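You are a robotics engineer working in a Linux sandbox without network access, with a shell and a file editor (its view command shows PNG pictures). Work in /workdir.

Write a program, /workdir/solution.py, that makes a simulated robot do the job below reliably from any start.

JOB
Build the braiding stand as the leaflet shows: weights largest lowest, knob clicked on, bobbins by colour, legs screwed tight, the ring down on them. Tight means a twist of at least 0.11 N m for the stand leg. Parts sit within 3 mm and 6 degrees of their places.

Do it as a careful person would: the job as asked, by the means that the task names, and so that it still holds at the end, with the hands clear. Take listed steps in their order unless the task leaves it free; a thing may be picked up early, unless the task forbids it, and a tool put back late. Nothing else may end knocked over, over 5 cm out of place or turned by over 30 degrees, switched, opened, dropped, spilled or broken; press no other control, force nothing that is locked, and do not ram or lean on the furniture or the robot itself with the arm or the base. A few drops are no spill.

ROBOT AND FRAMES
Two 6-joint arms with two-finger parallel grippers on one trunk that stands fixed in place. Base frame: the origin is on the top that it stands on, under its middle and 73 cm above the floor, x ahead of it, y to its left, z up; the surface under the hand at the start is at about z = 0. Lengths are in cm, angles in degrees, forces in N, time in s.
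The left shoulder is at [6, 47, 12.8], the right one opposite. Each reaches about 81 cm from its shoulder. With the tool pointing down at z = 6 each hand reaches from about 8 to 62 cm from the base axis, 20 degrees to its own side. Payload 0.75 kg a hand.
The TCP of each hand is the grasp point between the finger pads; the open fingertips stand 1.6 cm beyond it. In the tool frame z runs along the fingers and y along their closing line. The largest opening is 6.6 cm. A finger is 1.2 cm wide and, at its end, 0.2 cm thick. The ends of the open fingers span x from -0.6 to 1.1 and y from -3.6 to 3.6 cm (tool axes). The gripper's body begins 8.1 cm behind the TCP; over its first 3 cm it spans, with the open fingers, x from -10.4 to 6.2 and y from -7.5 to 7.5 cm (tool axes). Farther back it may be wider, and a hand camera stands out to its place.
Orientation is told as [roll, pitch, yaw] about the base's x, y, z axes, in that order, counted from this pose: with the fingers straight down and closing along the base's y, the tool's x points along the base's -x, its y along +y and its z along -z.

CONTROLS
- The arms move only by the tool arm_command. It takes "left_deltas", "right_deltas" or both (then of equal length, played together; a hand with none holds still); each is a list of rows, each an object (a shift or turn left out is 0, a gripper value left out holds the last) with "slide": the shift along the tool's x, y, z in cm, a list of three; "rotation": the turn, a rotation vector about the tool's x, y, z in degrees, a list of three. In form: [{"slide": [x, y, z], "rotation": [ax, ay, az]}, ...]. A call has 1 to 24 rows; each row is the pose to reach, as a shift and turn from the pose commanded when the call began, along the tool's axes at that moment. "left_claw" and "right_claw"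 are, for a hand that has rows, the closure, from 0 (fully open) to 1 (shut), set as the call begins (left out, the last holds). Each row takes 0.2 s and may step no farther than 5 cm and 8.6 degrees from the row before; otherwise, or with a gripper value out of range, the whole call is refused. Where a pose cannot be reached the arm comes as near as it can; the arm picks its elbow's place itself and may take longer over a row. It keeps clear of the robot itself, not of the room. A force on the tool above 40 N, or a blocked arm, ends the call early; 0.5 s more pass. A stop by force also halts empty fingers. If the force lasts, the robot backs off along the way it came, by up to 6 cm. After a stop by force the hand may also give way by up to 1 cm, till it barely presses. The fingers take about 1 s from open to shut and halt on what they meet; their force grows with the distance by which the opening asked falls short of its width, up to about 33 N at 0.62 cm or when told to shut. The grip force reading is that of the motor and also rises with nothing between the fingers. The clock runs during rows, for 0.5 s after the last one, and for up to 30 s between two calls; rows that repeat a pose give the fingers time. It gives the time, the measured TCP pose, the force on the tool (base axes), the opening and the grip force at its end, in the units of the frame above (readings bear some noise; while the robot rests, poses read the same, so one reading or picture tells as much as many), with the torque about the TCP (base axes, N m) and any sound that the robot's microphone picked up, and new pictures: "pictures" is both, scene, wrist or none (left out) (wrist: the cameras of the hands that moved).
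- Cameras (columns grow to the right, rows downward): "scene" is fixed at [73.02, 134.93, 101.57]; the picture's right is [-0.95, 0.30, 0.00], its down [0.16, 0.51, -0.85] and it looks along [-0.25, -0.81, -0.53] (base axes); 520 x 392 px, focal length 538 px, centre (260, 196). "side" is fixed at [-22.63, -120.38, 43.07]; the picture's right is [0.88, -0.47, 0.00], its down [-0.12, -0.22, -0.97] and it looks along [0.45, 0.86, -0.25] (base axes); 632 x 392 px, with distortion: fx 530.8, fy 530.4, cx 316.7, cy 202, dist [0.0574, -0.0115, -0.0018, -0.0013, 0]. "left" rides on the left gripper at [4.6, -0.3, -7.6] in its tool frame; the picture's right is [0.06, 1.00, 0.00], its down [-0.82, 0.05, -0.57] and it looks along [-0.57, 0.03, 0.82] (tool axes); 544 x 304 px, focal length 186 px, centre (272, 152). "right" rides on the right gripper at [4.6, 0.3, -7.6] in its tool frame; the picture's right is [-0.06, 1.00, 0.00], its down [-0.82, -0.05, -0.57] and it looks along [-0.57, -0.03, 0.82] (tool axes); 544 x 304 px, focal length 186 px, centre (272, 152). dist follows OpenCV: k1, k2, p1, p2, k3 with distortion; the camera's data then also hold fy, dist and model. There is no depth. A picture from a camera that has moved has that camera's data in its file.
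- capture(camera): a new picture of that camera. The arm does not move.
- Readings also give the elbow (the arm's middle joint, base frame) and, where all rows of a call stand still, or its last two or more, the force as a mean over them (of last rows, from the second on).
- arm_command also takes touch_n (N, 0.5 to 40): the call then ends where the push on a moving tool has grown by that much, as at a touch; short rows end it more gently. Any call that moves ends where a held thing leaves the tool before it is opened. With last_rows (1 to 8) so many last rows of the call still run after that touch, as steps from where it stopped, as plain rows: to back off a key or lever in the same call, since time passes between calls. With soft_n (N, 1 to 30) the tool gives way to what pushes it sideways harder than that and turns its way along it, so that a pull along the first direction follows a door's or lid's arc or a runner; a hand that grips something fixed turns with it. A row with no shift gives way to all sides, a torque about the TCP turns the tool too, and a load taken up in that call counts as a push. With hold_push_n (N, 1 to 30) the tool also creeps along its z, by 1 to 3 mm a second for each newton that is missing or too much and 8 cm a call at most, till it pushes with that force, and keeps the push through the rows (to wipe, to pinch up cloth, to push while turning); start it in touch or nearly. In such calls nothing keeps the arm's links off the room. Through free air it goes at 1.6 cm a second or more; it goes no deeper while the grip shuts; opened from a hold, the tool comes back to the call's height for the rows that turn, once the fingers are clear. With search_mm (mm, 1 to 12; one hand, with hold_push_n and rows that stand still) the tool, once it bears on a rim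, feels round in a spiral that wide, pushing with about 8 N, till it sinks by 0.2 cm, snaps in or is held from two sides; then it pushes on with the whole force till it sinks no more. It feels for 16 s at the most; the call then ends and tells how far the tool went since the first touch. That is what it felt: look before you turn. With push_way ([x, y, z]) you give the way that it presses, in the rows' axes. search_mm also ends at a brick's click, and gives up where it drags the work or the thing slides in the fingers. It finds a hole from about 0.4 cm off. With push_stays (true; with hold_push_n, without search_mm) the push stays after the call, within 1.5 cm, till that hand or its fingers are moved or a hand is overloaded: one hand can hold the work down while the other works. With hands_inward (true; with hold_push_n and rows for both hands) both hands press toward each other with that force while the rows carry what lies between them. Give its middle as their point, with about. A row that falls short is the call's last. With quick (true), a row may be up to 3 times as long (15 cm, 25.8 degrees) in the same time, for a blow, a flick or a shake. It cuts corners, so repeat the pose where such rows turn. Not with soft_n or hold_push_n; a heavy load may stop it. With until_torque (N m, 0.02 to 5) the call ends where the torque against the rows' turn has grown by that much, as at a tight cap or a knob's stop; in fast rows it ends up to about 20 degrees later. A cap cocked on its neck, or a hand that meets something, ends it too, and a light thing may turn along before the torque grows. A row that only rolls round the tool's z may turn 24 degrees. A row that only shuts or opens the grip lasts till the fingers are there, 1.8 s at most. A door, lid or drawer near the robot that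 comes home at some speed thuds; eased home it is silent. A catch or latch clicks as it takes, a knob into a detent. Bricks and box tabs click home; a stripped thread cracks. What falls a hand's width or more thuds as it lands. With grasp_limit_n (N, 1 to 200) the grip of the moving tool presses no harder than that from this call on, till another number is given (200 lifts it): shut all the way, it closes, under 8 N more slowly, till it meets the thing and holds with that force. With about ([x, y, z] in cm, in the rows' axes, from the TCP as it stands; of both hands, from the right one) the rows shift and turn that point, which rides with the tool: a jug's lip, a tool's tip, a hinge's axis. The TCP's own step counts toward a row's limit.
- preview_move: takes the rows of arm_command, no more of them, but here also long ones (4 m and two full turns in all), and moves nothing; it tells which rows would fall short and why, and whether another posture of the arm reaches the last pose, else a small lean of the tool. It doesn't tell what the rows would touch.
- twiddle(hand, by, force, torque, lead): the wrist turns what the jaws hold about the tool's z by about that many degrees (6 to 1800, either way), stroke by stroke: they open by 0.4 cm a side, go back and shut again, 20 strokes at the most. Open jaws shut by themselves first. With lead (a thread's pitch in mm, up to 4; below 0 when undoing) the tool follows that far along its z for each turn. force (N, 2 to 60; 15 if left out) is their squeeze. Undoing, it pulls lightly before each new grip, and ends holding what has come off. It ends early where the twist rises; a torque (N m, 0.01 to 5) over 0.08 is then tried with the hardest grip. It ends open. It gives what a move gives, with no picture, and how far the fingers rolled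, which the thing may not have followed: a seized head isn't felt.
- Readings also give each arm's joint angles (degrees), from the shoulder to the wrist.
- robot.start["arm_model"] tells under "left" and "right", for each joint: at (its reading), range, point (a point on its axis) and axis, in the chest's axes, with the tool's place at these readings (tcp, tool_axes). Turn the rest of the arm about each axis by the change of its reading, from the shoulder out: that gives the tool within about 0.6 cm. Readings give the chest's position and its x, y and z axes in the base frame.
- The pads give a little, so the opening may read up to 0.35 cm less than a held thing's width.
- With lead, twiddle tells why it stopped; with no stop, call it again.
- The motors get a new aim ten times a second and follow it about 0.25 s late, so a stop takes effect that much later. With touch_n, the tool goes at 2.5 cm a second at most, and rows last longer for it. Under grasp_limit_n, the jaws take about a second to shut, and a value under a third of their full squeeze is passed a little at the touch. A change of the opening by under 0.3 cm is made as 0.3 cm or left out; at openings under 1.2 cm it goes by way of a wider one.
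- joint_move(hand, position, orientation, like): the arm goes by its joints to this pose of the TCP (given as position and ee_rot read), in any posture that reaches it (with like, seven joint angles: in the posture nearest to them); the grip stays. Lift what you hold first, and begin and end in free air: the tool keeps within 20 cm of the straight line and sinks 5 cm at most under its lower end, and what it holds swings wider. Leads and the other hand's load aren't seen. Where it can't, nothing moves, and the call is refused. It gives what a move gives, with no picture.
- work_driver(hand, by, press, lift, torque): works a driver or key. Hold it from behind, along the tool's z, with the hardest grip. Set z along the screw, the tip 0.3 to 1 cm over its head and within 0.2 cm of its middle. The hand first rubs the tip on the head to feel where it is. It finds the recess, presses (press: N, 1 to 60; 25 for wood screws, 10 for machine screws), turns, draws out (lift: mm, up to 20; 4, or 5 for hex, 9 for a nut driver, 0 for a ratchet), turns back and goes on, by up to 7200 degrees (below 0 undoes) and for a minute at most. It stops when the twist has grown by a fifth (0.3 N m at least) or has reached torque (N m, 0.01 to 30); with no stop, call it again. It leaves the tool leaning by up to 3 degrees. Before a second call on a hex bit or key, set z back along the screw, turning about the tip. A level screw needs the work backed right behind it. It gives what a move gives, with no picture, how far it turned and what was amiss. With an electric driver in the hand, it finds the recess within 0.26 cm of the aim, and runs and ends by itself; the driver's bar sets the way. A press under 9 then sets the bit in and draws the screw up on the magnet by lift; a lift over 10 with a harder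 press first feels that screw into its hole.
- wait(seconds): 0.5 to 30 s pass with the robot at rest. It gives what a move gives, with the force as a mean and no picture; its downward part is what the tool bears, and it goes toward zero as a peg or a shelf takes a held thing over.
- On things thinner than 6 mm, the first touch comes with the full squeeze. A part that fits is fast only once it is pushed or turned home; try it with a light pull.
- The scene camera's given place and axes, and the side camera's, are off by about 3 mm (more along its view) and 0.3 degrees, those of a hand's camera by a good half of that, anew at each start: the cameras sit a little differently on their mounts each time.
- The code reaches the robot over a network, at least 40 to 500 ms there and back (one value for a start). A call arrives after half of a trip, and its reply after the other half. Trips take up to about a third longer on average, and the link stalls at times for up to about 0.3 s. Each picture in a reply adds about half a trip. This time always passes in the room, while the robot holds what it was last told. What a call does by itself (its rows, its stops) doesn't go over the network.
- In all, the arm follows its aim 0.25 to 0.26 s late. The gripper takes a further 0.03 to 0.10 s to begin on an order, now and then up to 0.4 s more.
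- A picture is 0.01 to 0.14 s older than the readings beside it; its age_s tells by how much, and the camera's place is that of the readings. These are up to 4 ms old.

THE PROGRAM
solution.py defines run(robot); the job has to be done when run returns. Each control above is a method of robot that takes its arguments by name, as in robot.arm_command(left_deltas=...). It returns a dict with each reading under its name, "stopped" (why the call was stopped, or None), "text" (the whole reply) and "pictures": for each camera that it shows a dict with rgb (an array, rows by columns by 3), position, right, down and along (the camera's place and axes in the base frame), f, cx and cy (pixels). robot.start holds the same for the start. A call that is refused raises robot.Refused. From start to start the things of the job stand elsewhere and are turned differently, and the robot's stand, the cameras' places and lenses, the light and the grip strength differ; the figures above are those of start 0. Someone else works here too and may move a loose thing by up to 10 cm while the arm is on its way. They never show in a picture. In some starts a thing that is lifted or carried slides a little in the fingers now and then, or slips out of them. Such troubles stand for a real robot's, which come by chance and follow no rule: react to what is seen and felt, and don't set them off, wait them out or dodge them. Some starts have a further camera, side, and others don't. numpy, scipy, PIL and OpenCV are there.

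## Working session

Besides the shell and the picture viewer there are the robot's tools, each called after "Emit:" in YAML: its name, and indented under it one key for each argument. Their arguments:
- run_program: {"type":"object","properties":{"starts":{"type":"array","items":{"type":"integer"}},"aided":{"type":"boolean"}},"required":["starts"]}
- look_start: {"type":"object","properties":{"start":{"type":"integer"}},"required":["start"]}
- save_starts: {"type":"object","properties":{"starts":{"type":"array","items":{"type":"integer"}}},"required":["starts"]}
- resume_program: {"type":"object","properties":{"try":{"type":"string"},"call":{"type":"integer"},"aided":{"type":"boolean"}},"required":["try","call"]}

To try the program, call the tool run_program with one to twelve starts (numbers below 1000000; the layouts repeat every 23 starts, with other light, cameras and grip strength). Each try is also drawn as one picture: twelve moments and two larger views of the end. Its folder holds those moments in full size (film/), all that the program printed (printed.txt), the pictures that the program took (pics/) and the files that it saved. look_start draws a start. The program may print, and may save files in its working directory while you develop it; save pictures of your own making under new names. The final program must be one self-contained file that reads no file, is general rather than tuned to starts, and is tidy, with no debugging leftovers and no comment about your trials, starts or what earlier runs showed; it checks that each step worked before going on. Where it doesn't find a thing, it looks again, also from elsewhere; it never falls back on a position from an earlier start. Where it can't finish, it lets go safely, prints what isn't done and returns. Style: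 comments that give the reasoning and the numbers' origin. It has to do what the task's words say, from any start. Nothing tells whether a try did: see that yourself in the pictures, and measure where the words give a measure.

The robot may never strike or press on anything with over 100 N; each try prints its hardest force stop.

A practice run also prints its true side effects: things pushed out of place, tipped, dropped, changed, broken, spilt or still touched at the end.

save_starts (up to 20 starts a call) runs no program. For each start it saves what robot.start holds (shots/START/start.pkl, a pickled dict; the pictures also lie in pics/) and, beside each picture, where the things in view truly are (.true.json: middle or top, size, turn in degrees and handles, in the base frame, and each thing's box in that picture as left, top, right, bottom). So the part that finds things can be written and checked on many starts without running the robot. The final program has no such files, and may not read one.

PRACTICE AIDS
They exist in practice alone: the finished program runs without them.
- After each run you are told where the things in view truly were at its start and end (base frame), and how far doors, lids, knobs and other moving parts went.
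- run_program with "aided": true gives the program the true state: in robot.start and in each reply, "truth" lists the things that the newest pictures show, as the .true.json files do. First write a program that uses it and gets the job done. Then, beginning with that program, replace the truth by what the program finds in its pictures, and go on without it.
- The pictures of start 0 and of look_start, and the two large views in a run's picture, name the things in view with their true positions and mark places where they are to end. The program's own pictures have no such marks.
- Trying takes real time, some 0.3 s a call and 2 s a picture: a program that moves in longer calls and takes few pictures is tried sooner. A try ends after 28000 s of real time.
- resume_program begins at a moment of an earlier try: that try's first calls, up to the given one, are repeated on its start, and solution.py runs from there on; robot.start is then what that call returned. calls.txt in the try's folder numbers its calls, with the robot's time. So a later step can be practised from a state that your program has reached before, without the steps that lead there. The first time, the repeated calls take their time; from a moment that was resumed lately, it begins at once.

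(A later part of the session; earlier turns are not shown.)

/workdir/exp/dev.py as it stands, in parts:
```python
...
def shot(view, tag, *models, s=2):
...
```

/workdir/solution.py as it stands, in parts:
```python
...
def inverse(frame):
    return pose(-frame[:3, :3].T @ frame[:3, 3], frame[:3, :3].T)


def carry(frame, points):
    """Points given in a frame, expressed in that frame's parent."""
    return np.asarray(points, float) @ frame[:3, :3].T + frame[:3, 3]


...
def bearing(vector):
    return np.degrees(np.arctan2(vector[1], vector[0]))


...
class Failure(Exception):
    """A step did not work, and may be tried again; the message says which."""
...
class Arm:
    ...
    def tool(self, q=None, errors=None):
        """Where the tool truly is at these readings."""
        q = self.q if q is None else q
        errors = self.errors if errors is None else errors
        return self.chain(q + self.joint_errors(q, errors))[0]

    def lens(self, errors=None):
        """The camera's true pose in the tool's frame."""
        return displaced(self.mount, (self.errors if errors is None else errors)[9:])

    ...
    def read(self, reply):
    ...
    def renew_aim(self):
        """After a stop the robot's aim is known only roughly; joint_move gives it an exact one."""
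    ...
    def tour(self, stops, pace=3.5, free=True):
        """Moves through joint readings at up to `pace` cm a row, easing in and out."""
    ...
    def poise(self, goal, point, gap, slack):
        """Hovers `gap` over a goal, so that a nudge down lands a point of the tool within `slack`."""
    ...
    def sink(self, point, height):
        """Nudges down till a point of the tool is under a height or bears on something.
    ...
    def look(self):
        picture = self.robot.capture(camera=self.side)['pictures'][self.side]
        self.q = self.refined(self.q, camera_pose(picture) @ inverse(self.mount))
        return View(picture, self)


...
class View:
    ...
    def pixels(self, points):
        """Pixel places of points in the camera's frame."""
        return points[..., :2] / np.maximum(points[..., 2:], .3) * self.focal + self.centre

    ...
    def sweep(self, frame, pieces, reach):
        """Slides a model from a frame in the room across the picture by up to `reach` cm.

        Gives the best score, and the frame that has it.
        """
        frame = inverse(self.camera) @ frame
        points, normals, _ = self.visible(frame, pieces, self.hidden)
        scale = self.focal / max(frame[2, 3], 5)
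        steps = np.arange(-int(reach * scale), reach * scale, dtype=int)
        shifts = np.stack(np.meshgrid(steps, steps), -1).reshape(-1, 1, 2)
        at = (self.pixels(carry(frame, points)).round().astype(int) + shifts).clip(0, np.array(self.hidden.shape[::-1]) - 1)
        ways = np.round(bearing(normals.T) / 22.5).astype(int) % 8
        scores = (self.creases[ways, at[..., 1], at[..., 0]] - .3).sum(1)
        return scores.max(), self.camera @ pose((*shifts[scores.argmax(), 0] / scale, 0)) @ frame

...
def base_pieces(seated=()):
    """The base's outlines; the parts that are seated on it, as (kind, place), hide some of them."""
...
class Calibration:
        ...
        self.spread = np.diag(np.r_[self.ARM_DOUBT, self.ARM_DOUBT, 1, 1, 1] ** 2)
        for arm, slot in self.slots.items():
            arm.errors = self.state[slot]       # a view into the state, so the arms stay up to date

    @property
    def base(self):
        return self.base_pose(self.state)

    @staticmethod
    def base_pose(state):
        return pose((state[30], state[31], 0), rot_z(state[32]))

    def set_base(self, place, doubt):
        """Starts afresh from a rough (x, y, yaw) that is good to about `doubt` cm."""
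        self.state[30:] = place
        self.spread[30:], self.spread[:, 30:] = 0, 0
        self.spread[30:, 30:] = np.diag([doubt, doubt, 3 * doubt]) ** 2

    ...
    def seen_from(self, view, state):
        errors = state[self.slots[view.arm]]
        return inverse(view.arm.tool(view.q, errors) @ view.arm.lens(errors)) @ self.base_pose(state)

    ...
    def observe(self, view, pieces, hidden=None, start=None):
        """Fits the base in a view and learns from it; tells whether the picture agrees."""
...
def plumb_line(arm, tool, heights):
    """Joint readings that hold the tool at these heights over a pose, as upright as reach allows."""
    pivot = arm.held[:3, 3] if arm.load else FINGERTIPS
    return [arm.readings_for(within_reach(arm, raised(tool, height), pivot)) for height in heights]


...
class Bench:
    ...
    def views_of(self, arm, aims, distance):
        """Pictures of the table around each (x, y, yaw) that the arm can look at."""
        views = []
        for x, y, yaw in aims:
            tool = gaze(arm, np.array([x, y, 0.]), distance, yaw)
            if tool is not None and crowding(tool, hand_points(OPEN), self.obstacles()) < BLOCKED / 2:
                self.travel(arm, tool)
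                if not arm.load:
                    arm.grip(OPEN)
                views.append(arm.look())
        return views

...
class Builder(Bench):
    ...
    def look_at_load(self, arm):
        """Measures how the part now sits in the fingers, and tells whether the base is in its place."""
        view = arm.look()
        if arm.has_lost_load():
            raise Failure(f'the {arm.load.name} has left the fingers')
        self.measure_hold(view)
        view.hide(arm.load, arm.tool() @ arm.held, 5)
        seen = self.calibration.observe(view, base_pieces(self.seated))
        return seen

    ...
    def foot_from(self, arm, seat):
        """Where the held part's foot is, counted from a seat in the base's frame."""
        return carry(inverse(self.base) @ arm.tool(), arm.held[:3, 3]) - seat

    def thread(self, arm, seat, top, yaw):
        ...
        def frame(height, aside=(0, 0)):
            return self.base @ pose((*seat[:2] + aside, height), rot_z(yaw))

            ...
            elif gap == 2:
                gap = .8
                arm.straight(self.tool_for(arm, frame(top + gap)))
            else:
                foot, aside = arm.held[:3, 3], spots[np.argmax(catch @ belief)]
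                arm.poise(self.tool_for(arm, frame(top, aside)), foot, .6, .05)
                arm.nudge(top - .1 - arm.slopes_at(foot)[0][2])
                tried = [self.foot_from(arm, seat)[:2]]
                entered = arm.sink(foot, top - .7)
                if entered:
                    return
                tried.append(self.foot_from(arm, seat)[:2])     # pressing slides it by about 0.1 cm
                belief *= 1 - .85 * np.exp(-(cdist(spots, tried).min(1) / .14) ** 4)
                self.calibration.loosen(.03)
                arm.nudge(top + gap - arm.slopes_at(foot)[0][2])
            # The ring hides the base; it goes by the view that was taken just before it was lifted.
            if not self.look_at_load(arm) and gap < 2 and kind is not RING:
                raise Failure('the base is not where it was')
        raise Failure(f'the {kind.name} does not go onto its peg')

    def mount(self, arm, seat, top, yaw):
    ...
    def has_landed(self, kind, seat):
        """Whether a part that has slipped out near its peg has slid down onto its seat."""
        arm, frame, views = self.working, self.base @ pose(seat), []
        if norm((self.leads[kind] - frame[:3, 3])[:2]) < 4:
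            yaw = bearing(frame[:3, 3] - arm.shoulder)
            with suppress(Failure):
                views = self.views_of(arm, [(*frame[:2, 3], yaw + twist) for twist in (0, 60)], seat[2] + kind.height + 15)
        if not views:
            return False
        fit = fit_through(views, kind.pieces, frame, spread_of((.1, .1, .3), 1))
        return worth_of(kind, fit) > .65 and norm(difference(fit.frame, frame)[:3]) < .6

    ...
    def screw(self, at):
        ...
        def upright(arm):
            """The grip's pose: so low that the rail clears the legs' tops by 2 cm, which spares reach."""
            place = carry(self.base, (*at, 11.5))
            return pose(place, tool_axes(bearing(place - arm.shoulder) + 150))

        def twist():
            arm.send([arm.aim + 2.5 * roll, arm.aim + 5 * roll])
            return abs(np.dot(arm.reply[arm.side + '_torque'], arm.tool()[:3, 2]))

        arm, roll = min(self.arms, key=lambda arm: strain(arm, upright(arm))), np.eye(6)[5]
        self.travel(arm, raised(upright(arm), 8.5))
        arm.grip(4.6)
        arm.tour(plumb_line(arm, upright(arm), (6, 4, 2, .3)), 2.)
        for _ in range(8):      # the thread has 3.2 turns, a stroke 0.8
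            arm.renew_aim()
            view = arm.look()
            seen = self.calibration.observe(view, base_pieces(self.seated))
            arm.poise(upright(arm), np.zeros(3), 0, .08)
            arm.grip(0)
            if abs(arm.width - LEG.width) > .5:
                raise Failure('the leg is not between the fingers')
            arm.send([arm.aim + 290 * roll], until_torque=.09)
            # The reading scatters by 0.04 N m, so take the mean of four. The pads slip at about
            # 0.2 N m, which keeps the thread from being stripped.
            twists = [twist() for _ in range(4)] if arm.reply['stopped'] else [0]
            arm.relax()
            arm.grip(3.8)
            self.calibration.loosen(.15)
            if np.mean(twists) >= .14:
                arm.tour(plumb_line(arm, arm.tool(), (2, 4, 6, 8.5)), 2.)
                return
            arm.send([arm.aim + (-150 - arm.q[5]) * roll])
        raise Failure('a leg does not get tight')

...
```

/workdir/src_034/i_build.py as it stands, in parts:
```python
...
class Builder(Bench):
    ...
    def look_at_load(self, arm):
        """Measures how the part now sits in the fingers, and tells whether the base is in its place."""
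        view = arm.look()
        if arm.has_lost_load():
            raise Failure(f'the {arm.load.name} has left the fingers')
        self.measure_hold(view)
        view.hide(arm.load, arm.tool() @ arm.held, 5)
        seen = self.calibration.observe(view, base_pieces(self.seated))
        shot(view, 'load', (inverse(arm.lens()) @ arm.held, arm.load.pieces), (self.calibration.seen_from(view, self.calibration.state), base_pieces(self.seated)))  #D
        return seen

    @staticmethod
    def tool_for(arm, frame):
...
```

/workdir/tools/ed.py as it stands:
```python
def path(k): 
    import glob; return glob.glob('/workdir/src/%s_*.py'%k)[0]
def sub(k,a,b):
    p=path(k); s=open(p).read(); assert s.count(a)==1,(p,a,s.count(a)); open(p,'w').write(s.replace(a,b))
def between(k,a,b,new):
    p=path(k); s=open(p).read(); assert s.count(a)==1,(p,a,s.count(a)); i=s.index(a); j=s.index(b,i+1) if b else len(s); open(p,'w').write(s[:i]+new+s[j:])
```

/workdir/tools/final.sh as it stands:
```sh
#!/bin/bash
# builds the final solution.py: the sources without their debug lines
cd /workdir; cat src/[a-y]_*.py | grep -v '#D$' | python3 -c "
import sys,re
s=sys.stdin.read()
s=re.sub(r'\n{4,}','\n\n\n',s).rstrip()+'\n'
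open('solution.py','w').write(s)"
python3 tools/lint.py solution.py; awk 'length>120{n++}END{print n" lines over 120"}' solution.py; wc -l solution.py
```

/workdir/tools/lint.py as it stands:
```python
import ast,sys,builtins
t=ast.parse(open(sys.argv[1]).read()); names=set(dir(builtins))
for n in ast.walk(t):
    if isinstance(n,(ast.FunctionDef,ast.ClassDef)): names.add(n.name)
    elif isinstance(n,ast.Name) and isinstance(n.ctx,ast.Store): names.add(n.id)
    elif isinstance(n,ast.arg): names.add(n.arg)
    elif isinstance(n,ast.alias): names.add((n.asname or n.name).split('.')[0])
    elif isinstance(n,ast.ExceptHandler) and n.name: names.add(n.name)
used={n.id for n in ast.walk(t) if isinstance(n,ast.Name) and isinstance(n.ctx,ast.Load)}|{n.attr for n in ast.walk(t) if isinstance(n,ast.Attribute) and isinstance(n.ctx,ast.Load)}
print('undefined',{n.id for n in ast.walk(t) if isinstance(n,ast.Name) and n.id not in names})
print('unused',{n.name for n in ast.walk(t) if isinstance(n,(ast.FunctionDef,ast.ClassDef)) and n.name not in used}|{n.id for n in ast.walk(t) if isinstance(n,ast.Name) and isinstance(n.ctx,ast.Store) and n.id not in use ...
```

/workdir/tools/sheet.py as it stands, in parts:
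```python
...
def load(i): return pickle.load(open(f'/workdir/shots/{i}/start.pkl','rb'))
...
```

```bash
cd /workdir && cat > /tmp/e1.py <<'EOF'
exec(open('/workdir/tools/ed.py').read())
between('i', "        seen = self.calibration.observe(view, base_pieces(self.seated))\n        shot(view, 'load'", "    @staticmethod\n    def tool_for",
"""        shot(view, 'load', (inverse(arm.lens()) @ arm.held, arm.load.pieces), (self.calibration.seen_from(view, self.calibration.state), base_pieces(self.seated)))  #D
        return self.calibration.observe(view, base_pieces(self.seated))

""")
between('i', "                entered = arm.sink(foot, top - .7)", "                tried.append(self.foot_from",
"""                log(' peck', aside, tried[0])  #D
                if arm.sink(foot, top - .7):
                    return
                log(' missed', self.foot_from(arm, seat))  #D
""")
between('i', "        view = arm.look()\n        seen = self.calibration.observe(view, base_pieces(self.seated))\n        shot(view, 'stand'", "            raise Failure('the base is not where it was')\n\n    def recover",
"""        if not self.calibration.observe(arm.look(), base_pieces(self.seated)):
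""")
between('i', "        for _ in range(8):      # the thread has 3.2 turns", "            arm.poise(upright(arm), np.zeros(3), 0, .08)",
"""        # Tight is 0.11 N m, and the wrist's own friction adds 0.03 to the reading. The first stop has
        # to show more, since it may have come while the twist was only beginning to rise.
        enough = .17
        for _ in range(9):      # the thread has 3.2 turns, a stroke 0.8
            arm.renew_aim()
            self.calibration.observe(arm.look(), base_pieces(self.seated))
""")
sub('i', """            twists = [twist() for _ in range(4)] if arm.reply['stopped'] else [0]
            if len(twists) > 1: log('   twist', np.array(twists), '%.1f' % (arm.aim[5] - arm.q[5]), arm.heard)  #D
""", """            reached = np.mean([twist() for _ in range(4)]) if arm.reply['stopped'] else 0
            if reached: log('   twist %.3f' % reached, arm.heard)  #D
""")
sub('i', """            if np.mean(twists) >= .14:
                arm.tour(plumb_line(arm, arm.tool(), (2, 4, 6, 8.5)), 2.)
                return
""", """            if reached >= enough:
                arm.tour(plumb_line(arm, arm.tool(), (2, 4, 6, 8.5)), 2.)
                return
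            enough = .14 if reached else enough
""")
sub('c', """        at = (self.pixels(carry(frame, points)).round().astype(int) + shifts).clip(0, np.array(self.hidden.shape[::-1]) - 1)
""", """        at = self.pixels(carry(frame, points)).round().astype(int) + shifts
        at = at.clip(0, np.array(self.hidden.shape[::-1]) - 1)
""")
sub('h', """        views = []
        for back, height, lean, twist in ((8, 22, 0, 0), (4, 15, 0, 0), (5, 14, 0, 65), (5, 14, 0, -65), (8, 12, 30, 0)):
""", """        views, postures = [], ((8, 22, 0, 0), (4, 15, 0, 0), (5, 14, 0, 65), (5, 14, 0, -65), (8, 12, 30, 0))
        for back, height, lean, twist in postures:
""")
sub('i', """            yaw = bearing(frame[:3, 3] - arm.shoulder)
            with suppress(Failure):
                views = self.views_of(arm, [(*frame[:2, 3], yaw + twist) for twist in (0, 60)], seat[2] + kind.height + 15)
""", """            aims = [(*frame[:2, 3], bearing(frame[:3, 3] - arm.shoulder) + twist) for twist in (0, 60)]
            with suppress(Failure):
                views = self.views_of(arm, aims, seat[2] + kind.height + 15)
""")
p=path('h'); s=open(p).read().rstrip('\n')+'\n\n\n'; open(p,'w').write(s)
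EOF
python3 /tmp/e1.py && tools/final.sh && grep -n -B3 -A2 '^# ------' solution.py | grep -v '^--$' | head -90
```

```text
undefined set()
unused {'_', 'run', '__init__'}
 lines over 120
2108 solution.py
11-from scipy.spatial.distance import cdist
12-from scipy.spatial.transform import Rotation
13-
14:# ---------------------------------------------------------------- geometry
15-
16-UP = np.array([0., 0., 1.])
108-    """A step did not work in all its tries."""
109-
110-
111:# ---------------------------------------------------------------- the arm
112-
113-class Arm:
387-        return View(picture, self)
388-
389-
390:# ---------------------------------------------------------------- seeing
391-
392-OPEN = 6.6      # the fingers' largest opening
673-    return root @ root.T
674-
675-
676:# ---------------------------------------------------------------- the base as a calibration target
677-
678-# Sizes of the kit, measured in the hand cameras' pictures. The base's frame has its origin on the
777-        return True
778-
779-
780:# ---------------------------------------------------------------- the loose parts
781-
782-class Kind:
907-
908-KIT = WEIGHTS + [KNOB] + [kind for kind in BOBBINS.values() for _ in range(2)] + [LEG] * 4 + [RING]     # in order
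909-
910:# ---------------------------------------------------------------- finding things from afar
911-
912-LABEL = lathe([(1.05, 0)], sides=16)     # around a part's hole; there lie both label and brass
1116-    return room, np.reshape([(*at, 1, 11) for at in places[solid] if at.sum() % 2 == 0], (-1, 4))
1117-
1118-
1119:# ---------------------------------------------------------------- finding what has fallen
1120-
1121-def support(base, places):
1200-    return max(fits, key=lambda item: item[0] * item[1].merit())[1] if fits else None
1201-
1202-
1203:# ---------------------------------------------------------------- keeping clear and in reach
1204-
1205-# Obstacles are upright cylinders (x, y, radius, top). These are the robot's own post and the arms' feet,
1354-    return None
1355-
1356-
1357:# ---------------------------------------------------------------- what lies where
1358-
1359-SURE = .66      # from afar, true parts are mostly worth more than this and false ones less
1643-            self.note_fallen(views, kind)
1644-
1645-
1646:# ---------------------------------------------------------------- building
1647-
1648-class Builder(Bench):
```

```bash
cd /workdir && cp -r src src_035 && cp solution.py final_035.py
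```

```text
(no output)
```

Emit:
run_program:
  starts: [124,125,126,127,128,129,130,131,132,133,134,135]

```text
start 124: the program ran to its end; ended at 1384 s after 800 calls; force stops 0; side effects: none; picture: runs/035_start124/film.png
truly, at the start (base frame, cm): braiding stand base middle [29.0, 4.0, 4.1], turned -90.0 degrees; largest counterweight middle [49.4, -27.3, 0.6], turned -169.0 degrees; large counterweight middle [42.2, -15.1, 0.6], turned -98.0 degrees; small counterweight middle [34.8, -28.3, 0.6], turned -112.0 degrees; smallest counterweight middle [32.1, -36.9, 0.6], turned -114.0 degrees; braiding bobbin middle [24.1, -19.4, 1.8], turned 66.0 degrees; braiding bobbin middle [10.2, -35.0, 1.8], turned -27.0 degrees; braiding bobbin middle [15.2, -11.3, 1.8], turned 55.0 degrees; braiding bobbin middle [26.1, -28.6, 1.8], turned -77.0 degrees; braiding bobbin middle [12.4, -26.3, 1.8], turned -150.0 degrees; braiding bobbin middle [8.1, -9.2, 1.8], turned 106.0 degrees; braiding bobbin middle [9.0, -18.2, 1.8], turned -74.0 degrees; braiding bobbin middle [34.5, -13.6, 1.8], turned 36.0 degrees; top ring middle [36.4, 31.7, 0.8], turned -76.0 degrees; weight knob middle [25.6, -13.1, 1.1], turned 171.0 degrees; stand leg middle [16.3, 37.1, 8.7], turned -103.0 degrees
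truly, at the end (base frame, cm): braiding stand base middle [29.0, 4.3, 4.1], turned -89.0 degrees; largest counterweight middle [29.0, 4.2, 2.8], turned -108.0 degrees; large counterweight middle [29.0, 4.2, 4.0], turned 7.0 degrees; small counterweight middle [29.0, 4.3, 5.2], turned -80.0 degrees; smallest counterweight middle [29.0, 4.3, 6.4], turned -71.0 degrees; braiding bobbin middle [38.3, 1.4, 4.0], turned 67.0 degrees; braiding bobbin middle [19.8, 7.2, 4.0], turned 173.0 degrees; braiding bobbin middle [38.1, 7.6, 4.0], turned 88.0 degrees; braiding bobbin middle [19.9, 1.0, 4.0], turned -36.0 degrees; braiding bobbin middle [26.1, -4.9, 4.0], turned 168.0 degrees; braiding bobbin middle [31.9, 13.5, 4.0], turned 152.0 degrees; braiding bobbin middle [32.3, -4.9, 4.0], turned -96.0 degrees; braiding bobbin middle [25.7, 13.4, 4.0], turned 63.0 degrees; top ring middle [29.0, 4.3, 16.0], turned -88.0 degrees; weight knob middle [29.0, 4.3, 8.2], turned 172.0 degrees; stand leg middle [24.9, 8.2, 9.5], turned -146.0 degrees

start 125: the program ran to its end; ended at 1547 s after 907 calls; force stops 0; side effects: none; picture: runs/035_start125/film.png
truly, at the start (base frame, cm): braiding stand base middle [35.7, 10.2, 4.1], turned -92.0 degrees; largest counterweight middle [41.5, -20.0, 0.6], turned -153.0 degrees; large counterweight middle [15.4, 6.2, 0.6], turned 108.0 degrees; small counterweight middle [9.9, -17.8, 0.6], turned -87.0 degrees; smallest counterweight middle [41.5, -12.2, 0.6], turned 47.0 degrees; braiding bobbin middle [33.1, -19.0, 1.8], turned 52.0 degrees; braiding bobbin middle [18.5, -32.8, 1.8], turned -23.0 degrees; braiding bobbin middle [14.6, -9.2, 1.8], turned 119.0 degrees; braiding bobbin middle [38.8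, -29.7, 1.8], turned 89.0 degrees; braiding bobbin middle [46.1, -38.7, 1.8], turned -125.0 degrees; braiding bobbin middle [25.7, -20.0, 1.8], turned -75.0 degrees; braiding bobbin middle [18.5, -22.8, 1.8], turned 178.0 degrees; braiding bobbin middle [23.6, -7.7, 1.8], turned 13.0 degrees; top ring middle [37.4, 35.0, 0.8], turned -76.0 degrees; weight knob middle [49.4, -16.6, 1.1], turned -125.0 degrees; stand leg middle [9.4, 32.4, 8.7], turned -69.0 degrees
truly, at the end (base frame, cm): braiding stand base middle [35.5, 10.2, 4.1], turned -93.0 degrees; largest counterweight middle [35.5, 10.2, 2.8], turned -96.0 degrees; large counterweight middle [35.4, 10.2, 4.0], turned 104.0 degrees; small counterweight middle [35.4, 10.2, 5.2], turned -45.0 degrees; smallest counterweight middle [35.5, 10.2, 6.4], turned 88.0 degrees; braiding bobbin middle [44.5, 6.7, 4.0], turned 81.0 degrees; braiding bobbin middle [26.4, 13.6, 4.0], turned -101.0 degrees; braiding bobbin middle [44.8, 12.8, 4.0], turned 162.0 degrees; braiding bobbin middle [26.2, 7.5, 4.0], turned 138.0 degrees; braiding bobbin middle [31.9, 1.1, 4.0], turned -158.0 degrees; braiding bobbin middle [38.9, 19.2, 4.0], turned -15.0 degrees; braiding bobbin middle [38.1, 0.9, 4.0], turned 170.0 degrees; braiding bobbin middle [32.8, 19.5, 4.0], turned 39.0 degrees; top ring middle [35.5, 10.1, 16.0], turned -93.0 degrees; weight knob middle [35.5, 10.2, 8.2], turned -86.0 degrees; stand leg middle [31.7, 14.4, 9.5], turned -57.0 degrees

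start 126: the program ran to its end; ended at 1421 s after 835 calls; force stops 0; side effects: none; picture: runs/035_start126/film.png
truly, at the start (base frame, cm): braiding stand base middle [33.2, -0.1, 4.1], turned -3.0 degrees; largest counterweight middle [40.2, -45.9, 0.6], turned 83.0 degrees; large counterweight middle [38.6, -30.3, 0.6], turned 19.0 degrees; small counterweight middle [20.2, -17.7, 0.6], turned -89.0 degrees; smallest counterweight middle [42.8, -20.1, 0.6], turned -76.0 degrees; braiding bobbin middle [27.1, -29.3, 1.8], turned -100.0 degrees; braiding bobbin middle [20.1, -42.1, 1.8], turned -52.0 degrees; braiding bobbin middle [26.0, -19.1, 1.8], turned -142.0 degrees; braiding bobbin middle [32.5, -32.5, 1.8], turned -87.0 degrees; braiding bobbin middle [26.8, -35.7, 1.8], turned -154.0 degrees; braiding bobbin middle [8.3, -22.9, 1.8], turned -45.0 degrees; braiding bobbin middle [21.3, -25.4, 1.8], turned 87.0 degrees; braiding bobbin middle [32.6, -20.6, 1.8], turned -55.0 degrees; top ring middle [41.0, 24.0, 0.8], turned -70.0 degrees; weight knob middle [50.7, -30.3, 1.1], turned -151.0 degrees; stand leg middle [21.0, 36.0, 8.7], turned -74.0 degrees
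truly, at the end (base frame, cm): braiding stand base middle [32.9, -0.3, 4.1], turned -4.0 degrees; largest counterweight middle [32.8, -0.4, 2.8], turned 165.0 degrees; large counterweight middle [32.9, -0.3, 4.0], turned 58.0 degrees; small counterweight middle [32.9, -0.3, 5.2], turned -32.0 degrees; smallest counterweight middle [32.9, -0.3, 6.4], turned -65.0 degrees; braiding bobbin middle [36.6, 8.6, 4.0], turned -116.0 degrees; braiding bobbin middle [29.1, -9.2, 4.0], turned -43.0 degrees; braiding bobbin middle [30.5, 9.1, 4.0], turned -88.0 degrees; braiding bobbin middle [35.2, -9.8, 4.0], turned -57.0 degrees; braiding bobbin middle [41.8, -4.1, 4.0], turned -133.0 degrees; braiding bobbin middle [23.9, 3.4, 4.0], turned -78.0 degrees; braiding bobbin middle [23.5, -2.8, 4.0], turned 92.0 degrees; braiding bobbin middle [42.3, 2.1, 4.0], turned -58.0 degrees; top ring middle [32.9, -0.4, 16.0], turned 176.0 degrees; weight knob middle [32.9, -0.3, 8.2], turned -110.0 degrees; stand leg middle [36.6, -4.6, 9.5], turned -107.0 degrees

start 127: the program ran to its end; ended at 1511 s after 877 calls; force stops 0; side effects: none; picture: runs/035_start127/film.png
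truly, at the start (base frame, cm): braiding stand base middle [32.7, -0.4, 4.1], turned -88.0 degrees; largest counterweight middle [7.3, -17.1, 0.6], turned 65.0 degrees; large counterweight middle [23.5, -22.6, 0.6], turned -168.0 degrees; small counterweight middle [43.0, -43.3, 0.6], turned 73.0 degrees; smallest counterweight middle [42.4, -18.1, 0.6], turned 19.0 degrees; braiding bobbin middle [41.2, -25.0, 1.8], turned 116.0 degrees; braiding bobbin middle [22.8, -43.3, 1.8], turned 79.0 degrees; braiding bobbin middle [13.9, -5.6, 1.8], turned 53.0 degrees; braiding bobbin middle [31.4, -24.3, 1.8], turned -43.0 degrees; braiding bobbin middle [31.0, -39.4, 1.8], turned -108.0 degrees; braiding bobbin middle [25.7, -33.3, 1.8], turned -171.0 degrees; braiding bobbin middle [18.9, -37.9, 1.8], turned -1.0 degrees; braiding bobbin middle [33.6, -16.5, 1.8], turned 160.0 degrees; top ring middle [41.1, 28.0, 0.8], turned -75.0 degrees; weight knob middle [57.4, -28.0, 1.1], turned 4.0 degrees; stand leg middle [25.6, 36.7, 8.7], turned -97.0 degrees
truly, at the end (base frame, cm): braiding stand base middle [32.6, -0.5, 4.1], turned -88.0 degrees; largest counterweight middle [32.6, -0.5, 2.8], turned 80.0 degrees; large counterweight middle [32.6, -0.5, 4.0], turned -120.0 degrees; small counterweight middle [32.6, -0.4, 5.2], turned 137.0 degrees; smallest counterweight middle [32.6, -0.5, 6.4], turned 37.0 degrees; braiding bobbin middle [41.9, -3.2, 4.0], turned 148.0 degrees; braiding bobbin middle [23.4, 2.3, 4.0], turned 159.0 degrees; braiding bobbin middle [41.6, 3.0, 4.0], turned 55.0 degrees; braiding bobbin middle [23.6, -3.9, 4.0], turned 9.0 degrees; braiding bobbin middle [35.3, 8.8, 4.0], turned -61.0 degrees; braiding bobbin middle [29.9, -9.8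, 4.0], turned 176.0 degrees; braiding bobbin middle [36.1, -9.5, 4.0], turned 22.0 degrees; braiding bobbin middle [29.1, 8.6, 4.0], turned 164.0 degrees; top ring middle [32.6, -0.5, 16.0], turned -178.0 degrees; weight knob middle [32.6, -0.5, 8.2], turned 138.0 degrees; stand leg middle [36.8, -4.3, 9.5], turned -95.0 degrees

start 128: the program ran to its end; ended at 1466 s after 869 calls; force stops 0; side effects: none; picture: runs/035_start128/film.png
truly, at the start (base frame, cm): braiding stand base middle [35.2, 9.2, 4.1], turned -89.0 degrees; largest counterweight middle [41.7, -28.7, 0.6], turned -106.0 degrees; large counterweight middle [6.6, -23.6, 0.6], turned 114.0 degrees; small counterweight middle [49.2, -24.0, 0.6], turned -118.0 degrees; smallest counterweight middle [44.4, -9.5, 0.6], turned -161.0 degrees; braiding bobbin middle [51.6, -17.0, 1.8], turned 17.0 degrees; braiding bobbin middle [13.7, -29.6, 1.8], turned -26.0 degrees; braiding bobbin middle [11.2, 2.8, 1.8], turned -12.0 degrees; braiding bobbin middle [28.1, -27.6, 1.8], turned 82.0 degrees; braiding bobbin middle [43.2, -39.6, 1.8], turned -170.0 degrees; braiding bobbin middle [34.0, -20.0, 1.8], turned 46.0 degrees; braiding bobbin middle [12.4, -17.3, 1.8], turned -86.0 degrees; braiding bobbin middle [29.8, -10.8, 1.8], turned 29.0 degrees; top ring middle [40.4, 36.0, 0.8], turned -83.0 degrees; weight knob middle [54.5, -29.7, 1.1], turned -100.0 degrees; stand leg middle [10.7, 32.8, 8.7], turned -74.0 degrees
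truly, at the end (base frame, cm): braiding stand base middle [34.6, 9.7, 4.1], turned -90.0 degrees; largest counterweight middle [34.6, 9.8, 2.8], turned -106.0 degrees; large counterweight middle [34.6, 9.7, 4.0], turned 132.0 degrees; small counterweight middle [34.6, 9.7, 5.2], turned -104.0 degrees; smallest counterweight middle [34.6, 9.7, 6.4], turned -147.0 degrees; braiding bobbin middle [43.8, 6.7, 4.0], turned 17.0 degrees; braiding bobbin middle [25.4, 12.7, 4.0], turned 96.0 degrees; braiding bobbin middle [43.7, 12.8, 4.0], turned 113.0 degrees; braiding bobbin middle [25.5, 6.5, 4.0], turned 111.0 degrees; braiding bobbin middle [31.6, 0.5, 4.0], turned 131.0 degrees; braiding bobbin middle [37.6, 18.9, 4.0], turned 84.0 degrees; braiding bobbin middle [37.8, 0.6, 4.0], turned -96.0 degrees; braiding bobbin middle [31.5, 18.9, 4.0], turned 59.0 degrees; top ring middle [34.6, 9.7, 16.0], turned -89.0 degrees; weight knob middle [34.6, 9.7, 8.2], turned -54.0 degrees; stand leg middle [38.6, 13.8, 9.5], turned -44.0 degrees

start 129: the program ran to its end; ended at 1428 s after 851 calls; force stops 0; side effects: none; picture: runs/035_start129/film.png
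truly, at the start (base frame, cm): braiding stand base middle [32.7, 10.0, 4.1], turned -88.0 degrees; largest counterweight middle [9.4, -17.1, 0.6], turned 8.0 degrees; large counterweight middle [60.2, -24.2, 0.6], turned 103.0 degrees; small counterweight middle [44.0, -10.4, 0.6], turned -32.0 degrees; smallest counterweight middle [25.2, -33.7, 0.6], turned -46.0 degrees; braiding bobbin middle [24.9, -12.1, 1.8], turned 87.0 degrees; braiding bobbin middle [18.5, -27.0, 1.8], turned 77.0 degrees; braiding bobbin middle [9.8, -1.0, 1.8], turned -117.0 degrees; braiding bobbin middle [33.4, -14.9, 1.8], turned -71.0 degrees; braiding bobbin middle [45.1, -29.6, 1.8], turned -118.0 degrees; braiding bobbin middle [19.5, -18.8, 1.8], turned 113.0 degrees; braiding bobbin middle [32.3, -27.6, 1.8], turned -110.0 degrees; braiding bobbin middle [22.1, -6.4, 1.8], turned -125.0 degrees; top ring middle [37.4, 34.6, 0.8], turned -74.0 degrees; weight knob middle [50.5, -17.8, 1.1], turned 118.0 degrees; stand leg middle [22.2, 43.2, 8.7], turned -73.0 degrees
truly, at the end (base frame, cm): braiding stand base middle [32.8, 10.2, 4.1], turned -89.0 degrees; largest counterweight middle [32.8, 10.2, 2.8], turned 12.0 degrees; large counterweight middle [32.9, 10.2, 4.0], turned 103.0 degrees; small counterweight middle [32.8, 10.2, 5.2], turned -15.0 degrees; smallest counterweight middle [32.8, 10.2, 6.4], turned 45.0 degrees; braiding bobbin middle [42.1, 7.4, 4.0], turned 88.0 degrees; braiding bobbin middle [23.5, 13.1, 4.0], turned 139.0 degrees; braiding bobbin middle [41.9, 13.6, 4.0], turned 24.0 degrees; braiding bobbin middle [23.7, 6.9, 4.0], turned -37.0 degrees; braiding bobbin middle [29.9, 1.0, 4.0], turned -128.0 degrees; braiding bobbin middle [35.7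, 19.5, 4.0], turned -170.0 degrees; braiding bobbin middle [36.1, 1.1, 4.0], turned -79.0 degrees; top ring middle [32.9, 10.2, 16.0], turned -88.0 degrees; weight knob middle [32.8, 10.2, 8.2], turned 150.0 degrees; stand leg middle [28.7, 14.1, 9.5], turned -116.0 degrees; stand leg middle [36.7, 14.3, 9.5], turned -56.0 degrees

start 130: the program ran to its end; ended at 1413 s after 828 calls; force stops 0; side effects: none; picture: runs/035_start130/film.png
truly, at the start (base frame, cm): braiding stand base middle [34.4, -1.4, 4.1], turned -90.0 degrees; largest counterweight middle [6.5, -21.5, 0.6], turned -148.0 degrees; large counterweight middle [42.1, -20.4, 0.6], turned -100.0 degrees; small counterweight middle [50.4, -30.9, 0.6], turned 35.0 degrees; smallest counterweight middle [22.9, -48.4, 0.6], turned 41.0 degrees; braiding bobbin middle [29.0, -25.0, 1.8], turned 113.0 degrees; braiding bobbin middle [19.5, -35.7, 1.8], turned -86.0 degrees; braiding bobbin middle [13.6, -9.5, 1.8], turned -110.0 degrees; braiding bobbin middle [37.9, -28.3, 1.8], turned -85.0 degrees; braiding bobbin middle [32.2, -38.9, 1.8], turned -91.0 degrees; braiding bobbin middle [17.3, -22.7, 1.8], turned 178.0 degrees; braiding bobbin middle [26.2, -32.9, 1.8], turned -126.0 degrees; braiding bobbin middle [30.5, -18.5, 1.8], turned -117.0 degrees; top ring middle [40.8, 27.6, 0.8], turned 1.0 degrees; weight knob middle [41.5, -36.8, 1.1], turned -78.0 degrees; stand leg middle [12.7, 29.7, 8.7], turned -93.0 degrees
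truly, at the end (base frame, cm): braiding stand base middle [33.7, -2.5, 4.1], turned -92.0 degrees; largest counterweight middle [33.7, -2.4, 2.8], turned -150.0 degrees; large counterweight middle [33.7, -2.4, 4.0], turned -60.0 degrees; small counterweight middle [33.7, -2.4, 5.2], turned 76.0 degrees; smallest counterweight middle [33.7, -2.4, 6.4], turned -165.0 degrees; braiding bobbin middle [42.8, -5.8, 4.0], turned 126.0 degrees; braiding bobbin middle [24.6, 0.9, 4.0], turned -55.0 degrees; braiding bobbin middle [43.0, 0.3, 4.0], turned -70.0 degrees; braiding bobbin middle [24.4, -5.3, 4.0], turned -40.0 degrees; braiding bobbin middle [37.1, 6.6, 4.0], turned -40.0 degrees; braiding bobbin middle [30.3, -11.5, 4.0], turned 125.0 degrees; braiding bobbin middle [36.5, -11.7, 4.0], turned -115.0 degrees; braiding bobbin middle [30.9, 6.8, 4.0], turned -99.0 degrees; top ring middle [33.7, -2.5, 16.0], turned -92.0 degrees; weight knob middle [33.7, -2.5, 8.2], turned -36.0 degrees; stand leg middle [37.6, -6.6, 9.5], turned -9.0 degrees

start 131: the program ran to its end; ended at 1694 s after 848 calls; force stops 0; side effects: none; picture: runs/035_start131/film.png
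truly, at the start (base frame, cm): braiding stand base middle [29.0, -1.4, 4.1], turned 85.0 degrees; largest counterweight middle [42.7, -32.3, 0.6], turned -86.0 degrees; large counterweight middle [19.9, -46.9, 0.6], turned 70.0 degrees; small counterweight middle [43.2, -18.8, 0.6], turned -121.0 degrees; smallest counterweight middle [41.4, -46.2, 0.6], turned 90.0 degrees; braiding bobbin middle [31.9, -24.5, 1.8], turned -83.0 degrees; braiding bobbin middle [27.0, -42.4, 1.8], turned 95.0 degrees; braiding bobbin middle [21.1, -20.2, 1.8], turned -88.0 degrees; braiding bobbin middle [32.4, -34.4, 1.8], turned -124.0 degrees; braiding bobbin middle [35.4, -46.7, 1.8], turned -124.0 degrees; braiding bobbin middle [3.8, -17.0, 1.8], turned 101.0 degrees; braiding bobbin middle [19.4, -32.8, 1.8], turned -97.0 degrees; braiding bobbin middle [32.3, -18.2, 1.8], turned -89.0 degrees; top ring middle [41.1, 26.4, 0.8], turned -88.0 degrees; weight knob middle [36.3, -40.5, 1.1], turned -92.0 degrees; stand leg middle [23.0, 37.8, 8.7], turned -99.0 degrees
truly, at the end (base frame, cm): braiding stand base middle [29.0, -1.9, 4.1], turned 87.0 degrees; largest counterweight middle [29.0, -1.9, 2.8], turned -14.0 degrees; large counterweight middle [29.0, -1.9, 4.0], turned -123.0 degrees; small counterweight middle [29.0, -1.9, 5.2], turned -95.0 degrees; smallest counterweight middle [29.0, -1.9, 6.4], turned 145.0 degrees; braiding bobbin middle [20.0, 1.7, 4.0], turned -88.0 degrees; braiding bobbin middle [38.0, -5.4, 4.0], turned 123.0 degrees; braiding bobbin middle [19.7, -4.4, 4.0], turned -85.0 degrees; braiding bobbin middle [38.3, 0.8, 4.0], turned -100.0 degrees; braiding bobbin middle [32.6, 7.1, 4.0], turned -36.0 degrees; braiding bobbin middle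 [25.4, -10.8, 4.0], turned 52.0 degrees; braiding bobbin middle [31.6, -11.2, 4.0], turned -86.0 degrees; braiding bobbin middle [26.4, 7.5, 4.0], turned -86.0 degrees; top ring middle [29.0, -1.9, 16.0], turned 177.0 degrees; weight knob middle [29.0, -1.9, 8.2], turned -123.0 degrees; stand leg middle [32.8, -6.1, 9.5], turned -102.0 degrees

start 132: the program ran to its end; ended at 1757 s after 843 calls; force stops 0; side effects: none; picture: runs/035_start132/film.png
truly, at the start (base frame, cm): braiding stand base middle [26.4, 5.1, 4.1], turned -84.0 degrees; largest counterweight middle [8.9, -26.1, 0.6], turned 110.0 degrees; large counterweight middle [59.7, -25.0, 0.6], turned 150.0 degrees; small counterweight middle [41.1, -23.9, 0.6], turned 81.0 degrees; smallest counterweight middle [8.6, -9.3, 0.6], turned 102.0 degrees; braiding bobbin middle [35.1, -21.0, 1.8], turned -95.0 degrees; braiding bobbin middle [19.5, -36.3, 1.8], turned 148.0 degrees; braiding bobbin middle [17.5, -14.4, 1.8], turned 149.0 degrees; braiding bobbin middle [46.2, -17.7, 1.8], turned 137.0 degrees; braiding bobbin middle [46.8, -43.1, 1.8], turned -30.0 degrees; braiding bobbin middle [28.2, -16.9, 1.8], turned -118.0 degrees; braiding bobbin middle [35.1, -30.3, 1.8], turned -147.0 degrees; braiding bobbin middle [38.7, -11.9, 1.8], turned -78.0 degrees; top ring middle [40.4, 32.0, 0.8], turned -99.0 degrees; weight knob middle [50.2, -31.7, 1.1], turned 179.0 degrees; stand leg middle [25.9, 40.8, 8.7], turned -92.0 degrees
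truly, at the end (base frame, cm): braiding stand base middle [26.5, 5.1, 4.1], turned -82.0 degrees; largest counterweight middle [26.5, 5.2, 2.8], turned 117.0 degrees; large counterweight middle [26.5, 5.2, 4.0], turned 172.0 degrees; small counterweight middle [26.5, 5.1, 5.2], turned 179.0 degrees; smallest counterweight middle [26.5, 5.2, 6.4], turned 109.0 degrees; braiding bobbin middle [36.0, 3.4, 4.0], turned -89.0 degrees; braiding bobbin middle [16.9, 6.9, 4.0], turned -179.0 degrees; braiding bobbin middle [35.2, 9.5, 4.0], turned 172.0 degrees; braiding bobbin middle [17.8, 0.8, 4.0], turned 155.0 degrees; braiding bobbin middle [24.7, -4.4, 4.0], turned -29.0 degrees; braiding bobbin middle [28.3, 14.7, 4.0], turned -105.0 degrees; braiding bobbin middle [30.8, -3.6, 4.0], turned -110.0 degrees; braiding bobbin middle [22.1, 13.8, 4.0], turned -28.0 degrees; top ring middle [26.5, 5.1, 16.0], turned -172.0 degrees; weight knob middle [26.5, 5.1, 8.2], turned -127.0 degrees; stand leg middle [22.0, 8.5, 9.5], turned 165.0 degrees

start 133: the program ran to its end; ended at 1513 s after 872 calls; force stops 0; side effects: none; picture: runs/035_start133/film.png
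truly, at the start (base frame, cm): braiding stand base middle [27.8, -1.8, 4.1], turned 89.0 degrees; largest counterweight middle [46.2, -48.2, 0.6], turned -165.0 degrees; large counterweight middle [53.6, -33.1, 0.6], turned 147.0 degrees; small counterweight middle [15.6, -34.1, 0.6], turned 124.0 degrees; smallest counterweight middle [47.4, -24.5, 0.6], turned 44.0 degrees; braiding bobbin middle [42.2, -18.9, 1.8], turned -103.0 degrees; braiding bobbin middle [19.0, -41.2, 1.8], turned -87.0 degrees; braiding bobbin middle [17.5, -19.0, 1.8], turned 112.0 degrees; braiding bobbin middle [37.3, -34.3, 1.8], turned 117.0 degrees; braiding bobbin middle [26.2, -43.3, 1.8], turned -18.0 degrees; braiding bobbin middle [26.7, -20.7, 1.8], turned 11.0 degrees; braiding bobbin middle [29.4, -32.7, 1.8], turned 4.0 degrees; braiding bobbin middle [45.6, -8.1, 1.8], turned 167.0 degrees; top ring middle [36.7, 23.9, 0.8], turned -64.0 degrees; weight knob middle [60.5, -27.0, 1.1], turned 160.0 degrees; stand leg middle [15.9, 33.8, 8.7], turned -80.0 degrees
truly, at the end (base frame, cm): braiding stand base middle [27.2, -2.5, 4.1], turned 88.0 degrees; largest counterweight middle [27.2, -2.5, 2.8], turned -138.0 degrees; large counterweight middle [27.3, -2.5, 4.0], turned -155.0 degrees; small counterweight middle [27.2, -2.5, 5.2], turned 106.0 degrees; smallest counterweight middle [27.2, -2.5, 6.4], turned 118.0 degrees; braiding bobbin middle [36.3, -5.9, 4.0], turned -100.0 degrees; braiding bobbin middle [18.1, 0.9, 4.0], turned 21.0 degrees; braiding bobbin middle [36.5, 0.3, 4.0], turned 92.0 degrees; braiding bobbin middle [17.9, -5.3, 4.0], turned 177.0 degrees; braiding bobbin middle [23.8, -11.6, 4.0], turned -22.0 degrees; braiding bobbin middle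 [30.6, 6.6, 4.0], turned 36.0 degrees; braiding bobbin middle [24.4, 6.8, 4.0], turned 49.0 degrees; braiding bobbin middle [30.0, -11.8, 4.0], turned 170.0 degrees; top ring middle [27.3, -2.6, 16.0], turned 178.0 degrees; weight knob middle [27.2, -2.5, 8.2], turned -82.0 degrees; stand leg middle [31.1, -6.6, 9.5], turned -66.0 degrees

start 134: the program ran to its end; ended at 1571 s after 824 calls; force stops 0; side effects: none; picture: runs/035_start134/film.png
truly, at the start (base frame, cm): braiding stand base middle [36.9, -0.7, 4.1], turned -84.0 degrees; largest counterweight middle [48.3, -43.9, 0.6], turned 176.0 degrees; large counterweight middle [11.7, -2.5, 0.6], turned 30.0 degrees; small counterweight middle [47.9, -23.9, 0.6], turned 167.0 degrees; smallest counterweight middle [40.1, -44.6, 0.6], turned 72.0 degrees; braiding bobbin middle [38.8, -25.6, 1.8], turned -100.0 degrees; braiding bobbin middle [23.2, -37.8, 1.8], turned 55.0 degrees; braiding bobbin middle [14.9, -10.6, 1.8], turned -137.0 degrees; braiding bobbin middle [21.7, -24.3, 1.8], turned 2.0 degrees; braiding bobbin middle [37.1, -35.2, 1.8], turned 114.0 degrees; braiding bobbin middle [12.3, -26.1, 1.8], turned 174.0 degrees; braiding bobbin middle [30.8, -35.4, 1.8], turned -76.0 degrees; braiding bobbin middle [30.9, -20.0, 1.8], turned -85.0 degrees; top ring middle [40.1, 31.3, 0.8], turned 107.0 degrees; weight knob middle [56.4, -30.9, 1.1], turned 13.0 degrees; stand leg middle [24.4, 33.5, 8.7], turned -109.0 degrees
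truly, at the end (base frame, cm): braiding stand base middle [36.5, -0.8, 4.1], turned -84.0 degrees; largest counterweight middle [36.5, -0.9, 2.8], turned -88.0 degrees; large counterweight middle [36.5, -0.9, 4.0], turned -39.0 degrees; smallest counterweight middle [36.5, -0.9, 6.4], turned 123.0 degrees; braiding bobbin middle [46.0, -3.0, 4.0], turned -76.0 degrees; braiding bobbin middle [27.0, 1.2, 4.0], turned 88.0 degrees; braiding bobbin middle [45.3, 3.2, 4.0], turned -123.0 degrees; braiding bobbin middle [27.7, -4.9, 4.0], turned -17.0 degrees; braiding bobbin middle [34.4, -10.3, 4.0], turned 133.0 degrees; braiding bobbin middle [38.7, 8.6, 4.0], turned 146.0 degrees; braiding bobbin middle [40.6, -9.7, 4.0], turned -63.0 degrees; braiding bobbin middle [32.5, 8.0, 4.0], turned -62.0 degrees; top ring middle [36.6, -0.9, 16.0], turned 6.0 degrees; stand leg middle [40.9, -4.4, 9.5], turned -87.0 degrees; stand leg middle [33.0, -5.2, 9.5], turned -102.0 degrees; stand leg middle [40.1, 3.6, 9.5], turned -88.0 degrees

start 135: the program ran to its end; ended at 1456 s after 851 calls; force stops 0; side effects: none; picture: runs/035_start135/film.png
truly, at the start (base frame, cm): braiding stand base middle [33.4, -2.1, 4.1], turned -93.0 degrees; largest counterweight middle [45.3, -25.5, 0.6], turned -155.0 degrees; large counterweight middle [40.6, -43.9, 0.6], turned 169.0 degrees; small counterweight middle [59.7, -38.5, 0.6], turned 4.0 degrees; smallest counterweight middle [26.4, -36.7, 0.6], turned 99.0 degrees; braiding bobbin middle [41.1, -18.2, 1.8], turned -75.0 degrees; braiding bobbin middle [20.3, -45.0, 1.8], turned 109.0 degrees; braiding bobbin middle [17.1, -10.0, 1.8], turned -91.0 degrees; braiding bobbin middle [30.5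, -26.4, 1.8], turned 122.0 degrees; braiding bobbin middle [37.0, -37.7, 1.8], turned -19.0 degrees; braiding bobbin middle [13.8, -23.9, 1.8], turned 178.0 degrees; braiding bobbin middle [5.5, -28.1, 1.8], turned -29.0 degrees; braiding bobbin middle [35.1, -18.9, 1.8], turned -14.0 degrees; top ring middle [37.0, 25.7, 0.8], turned -41.0 degrees; weight knob middle [43.4, -38.1, 1.1], turned -87.0 degrees; stand leg middle [11.1, 32.4, 8.7], turned -69.0 degrees
truly, at the end (base frame, cm): braiding stand base middle [33.0, -2.2, 4.1], turned -92.0 degrees; largest counterweight middle [33.0, -2.2, 2.8], turned -50.0 degrees; large counterweight middle [33.0, -2.2, 4.0], turned -89.0 degrees; small counterweight middle [33.0, -2.2, 5.2], turned -86.0 degrees; smallest counterweight middle [33.0, -2.2, 6.4], turned 130.0 degrees; braiding bobbin middle [42.1, -5.6, 4.0], turned -54.0 degrees; braiding bobbin middle [23.9, 1.1, 4.0], turned 171.0 degrees; braiding bobbin middle [42.3, 0.7, 4.0], turned -114.0 degrees; braiding bobbin middle [23.7, -5.0, 4.0], turned 166.0 degrees; braiding bobbin middle [29.7, -11.3, 4.0], turned -19.0 degrees; braiding bobbin middle [36.4, 6.9, 4.0], turned 162.0 degrees; braiding bobbin middle [35.8, -11.5, 4.0], turned -45.0 degrees; braiding bobbin middle [30.2, 7.0, 4.0], turned -8.0 degrees; top ring middle [33.0, -2.2, 16.0], turned -2.0 degrees; weight knob middle [33.0, -2.2, 8.2], turned -25.0 degrees; stand leg middle [36.9, -6.3, 9.5], turned -40.0 degrees
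```

```bash
cd /workdir; for d in runs/035_*; do echo "$d: $(cat $d/printed.txt 2>/dev/null | wc -c)"; done; ls runs/035_start134 runs/035_start134/film; grep -c . runs/035_start134/calls.txt; for d in runs/035_*; do echo $d $(grep -ci 'left the tool\|thud\|crack' $d/calls.txt); done; head -5 runs/035_start134/calls.txt | cut -c1-200
```

```text
runs/035_start124: 0
runs/035_start125: 0
runs/035_start126: 0
runs/035_start127: 0
runs/035_start128: 0
runs/035_start129: 0
runs/035_start130: 0
runs/035_start131: 0
runs/035_start132: 0
runs/035_start133: 0
runs/035_start134: 0
runs/035_start135: 0
runs/035_start134:
calls.txt
film
film.png
pics
printed.txt
solution.py

runs/035_start134/film:
00_0s.png
01_43s.png
02_94s.png
03_156s.png
04_246s.png
05_350s.png
06_550s.png
07_754s.png
08_935s.png
09_1096s.png
10_1352s.png
11_1571s.png
824
runs/035_start124 0
runs/035_start125 0
runs/035_start126 0
runs/035_start127 0
runs/035_start128 0
runs/035_start129 0
runs/035_start130 0
runs/035_start131 0
runs/035_start132 0
runs/035_start133 0
runs/035_start134 0
runs/035_start135 0
1 3.0 s arm_command
2 6.6 s arm_command
3 6.8 s capture
4 10.6 s arm_command
5 10.9 s capture
```

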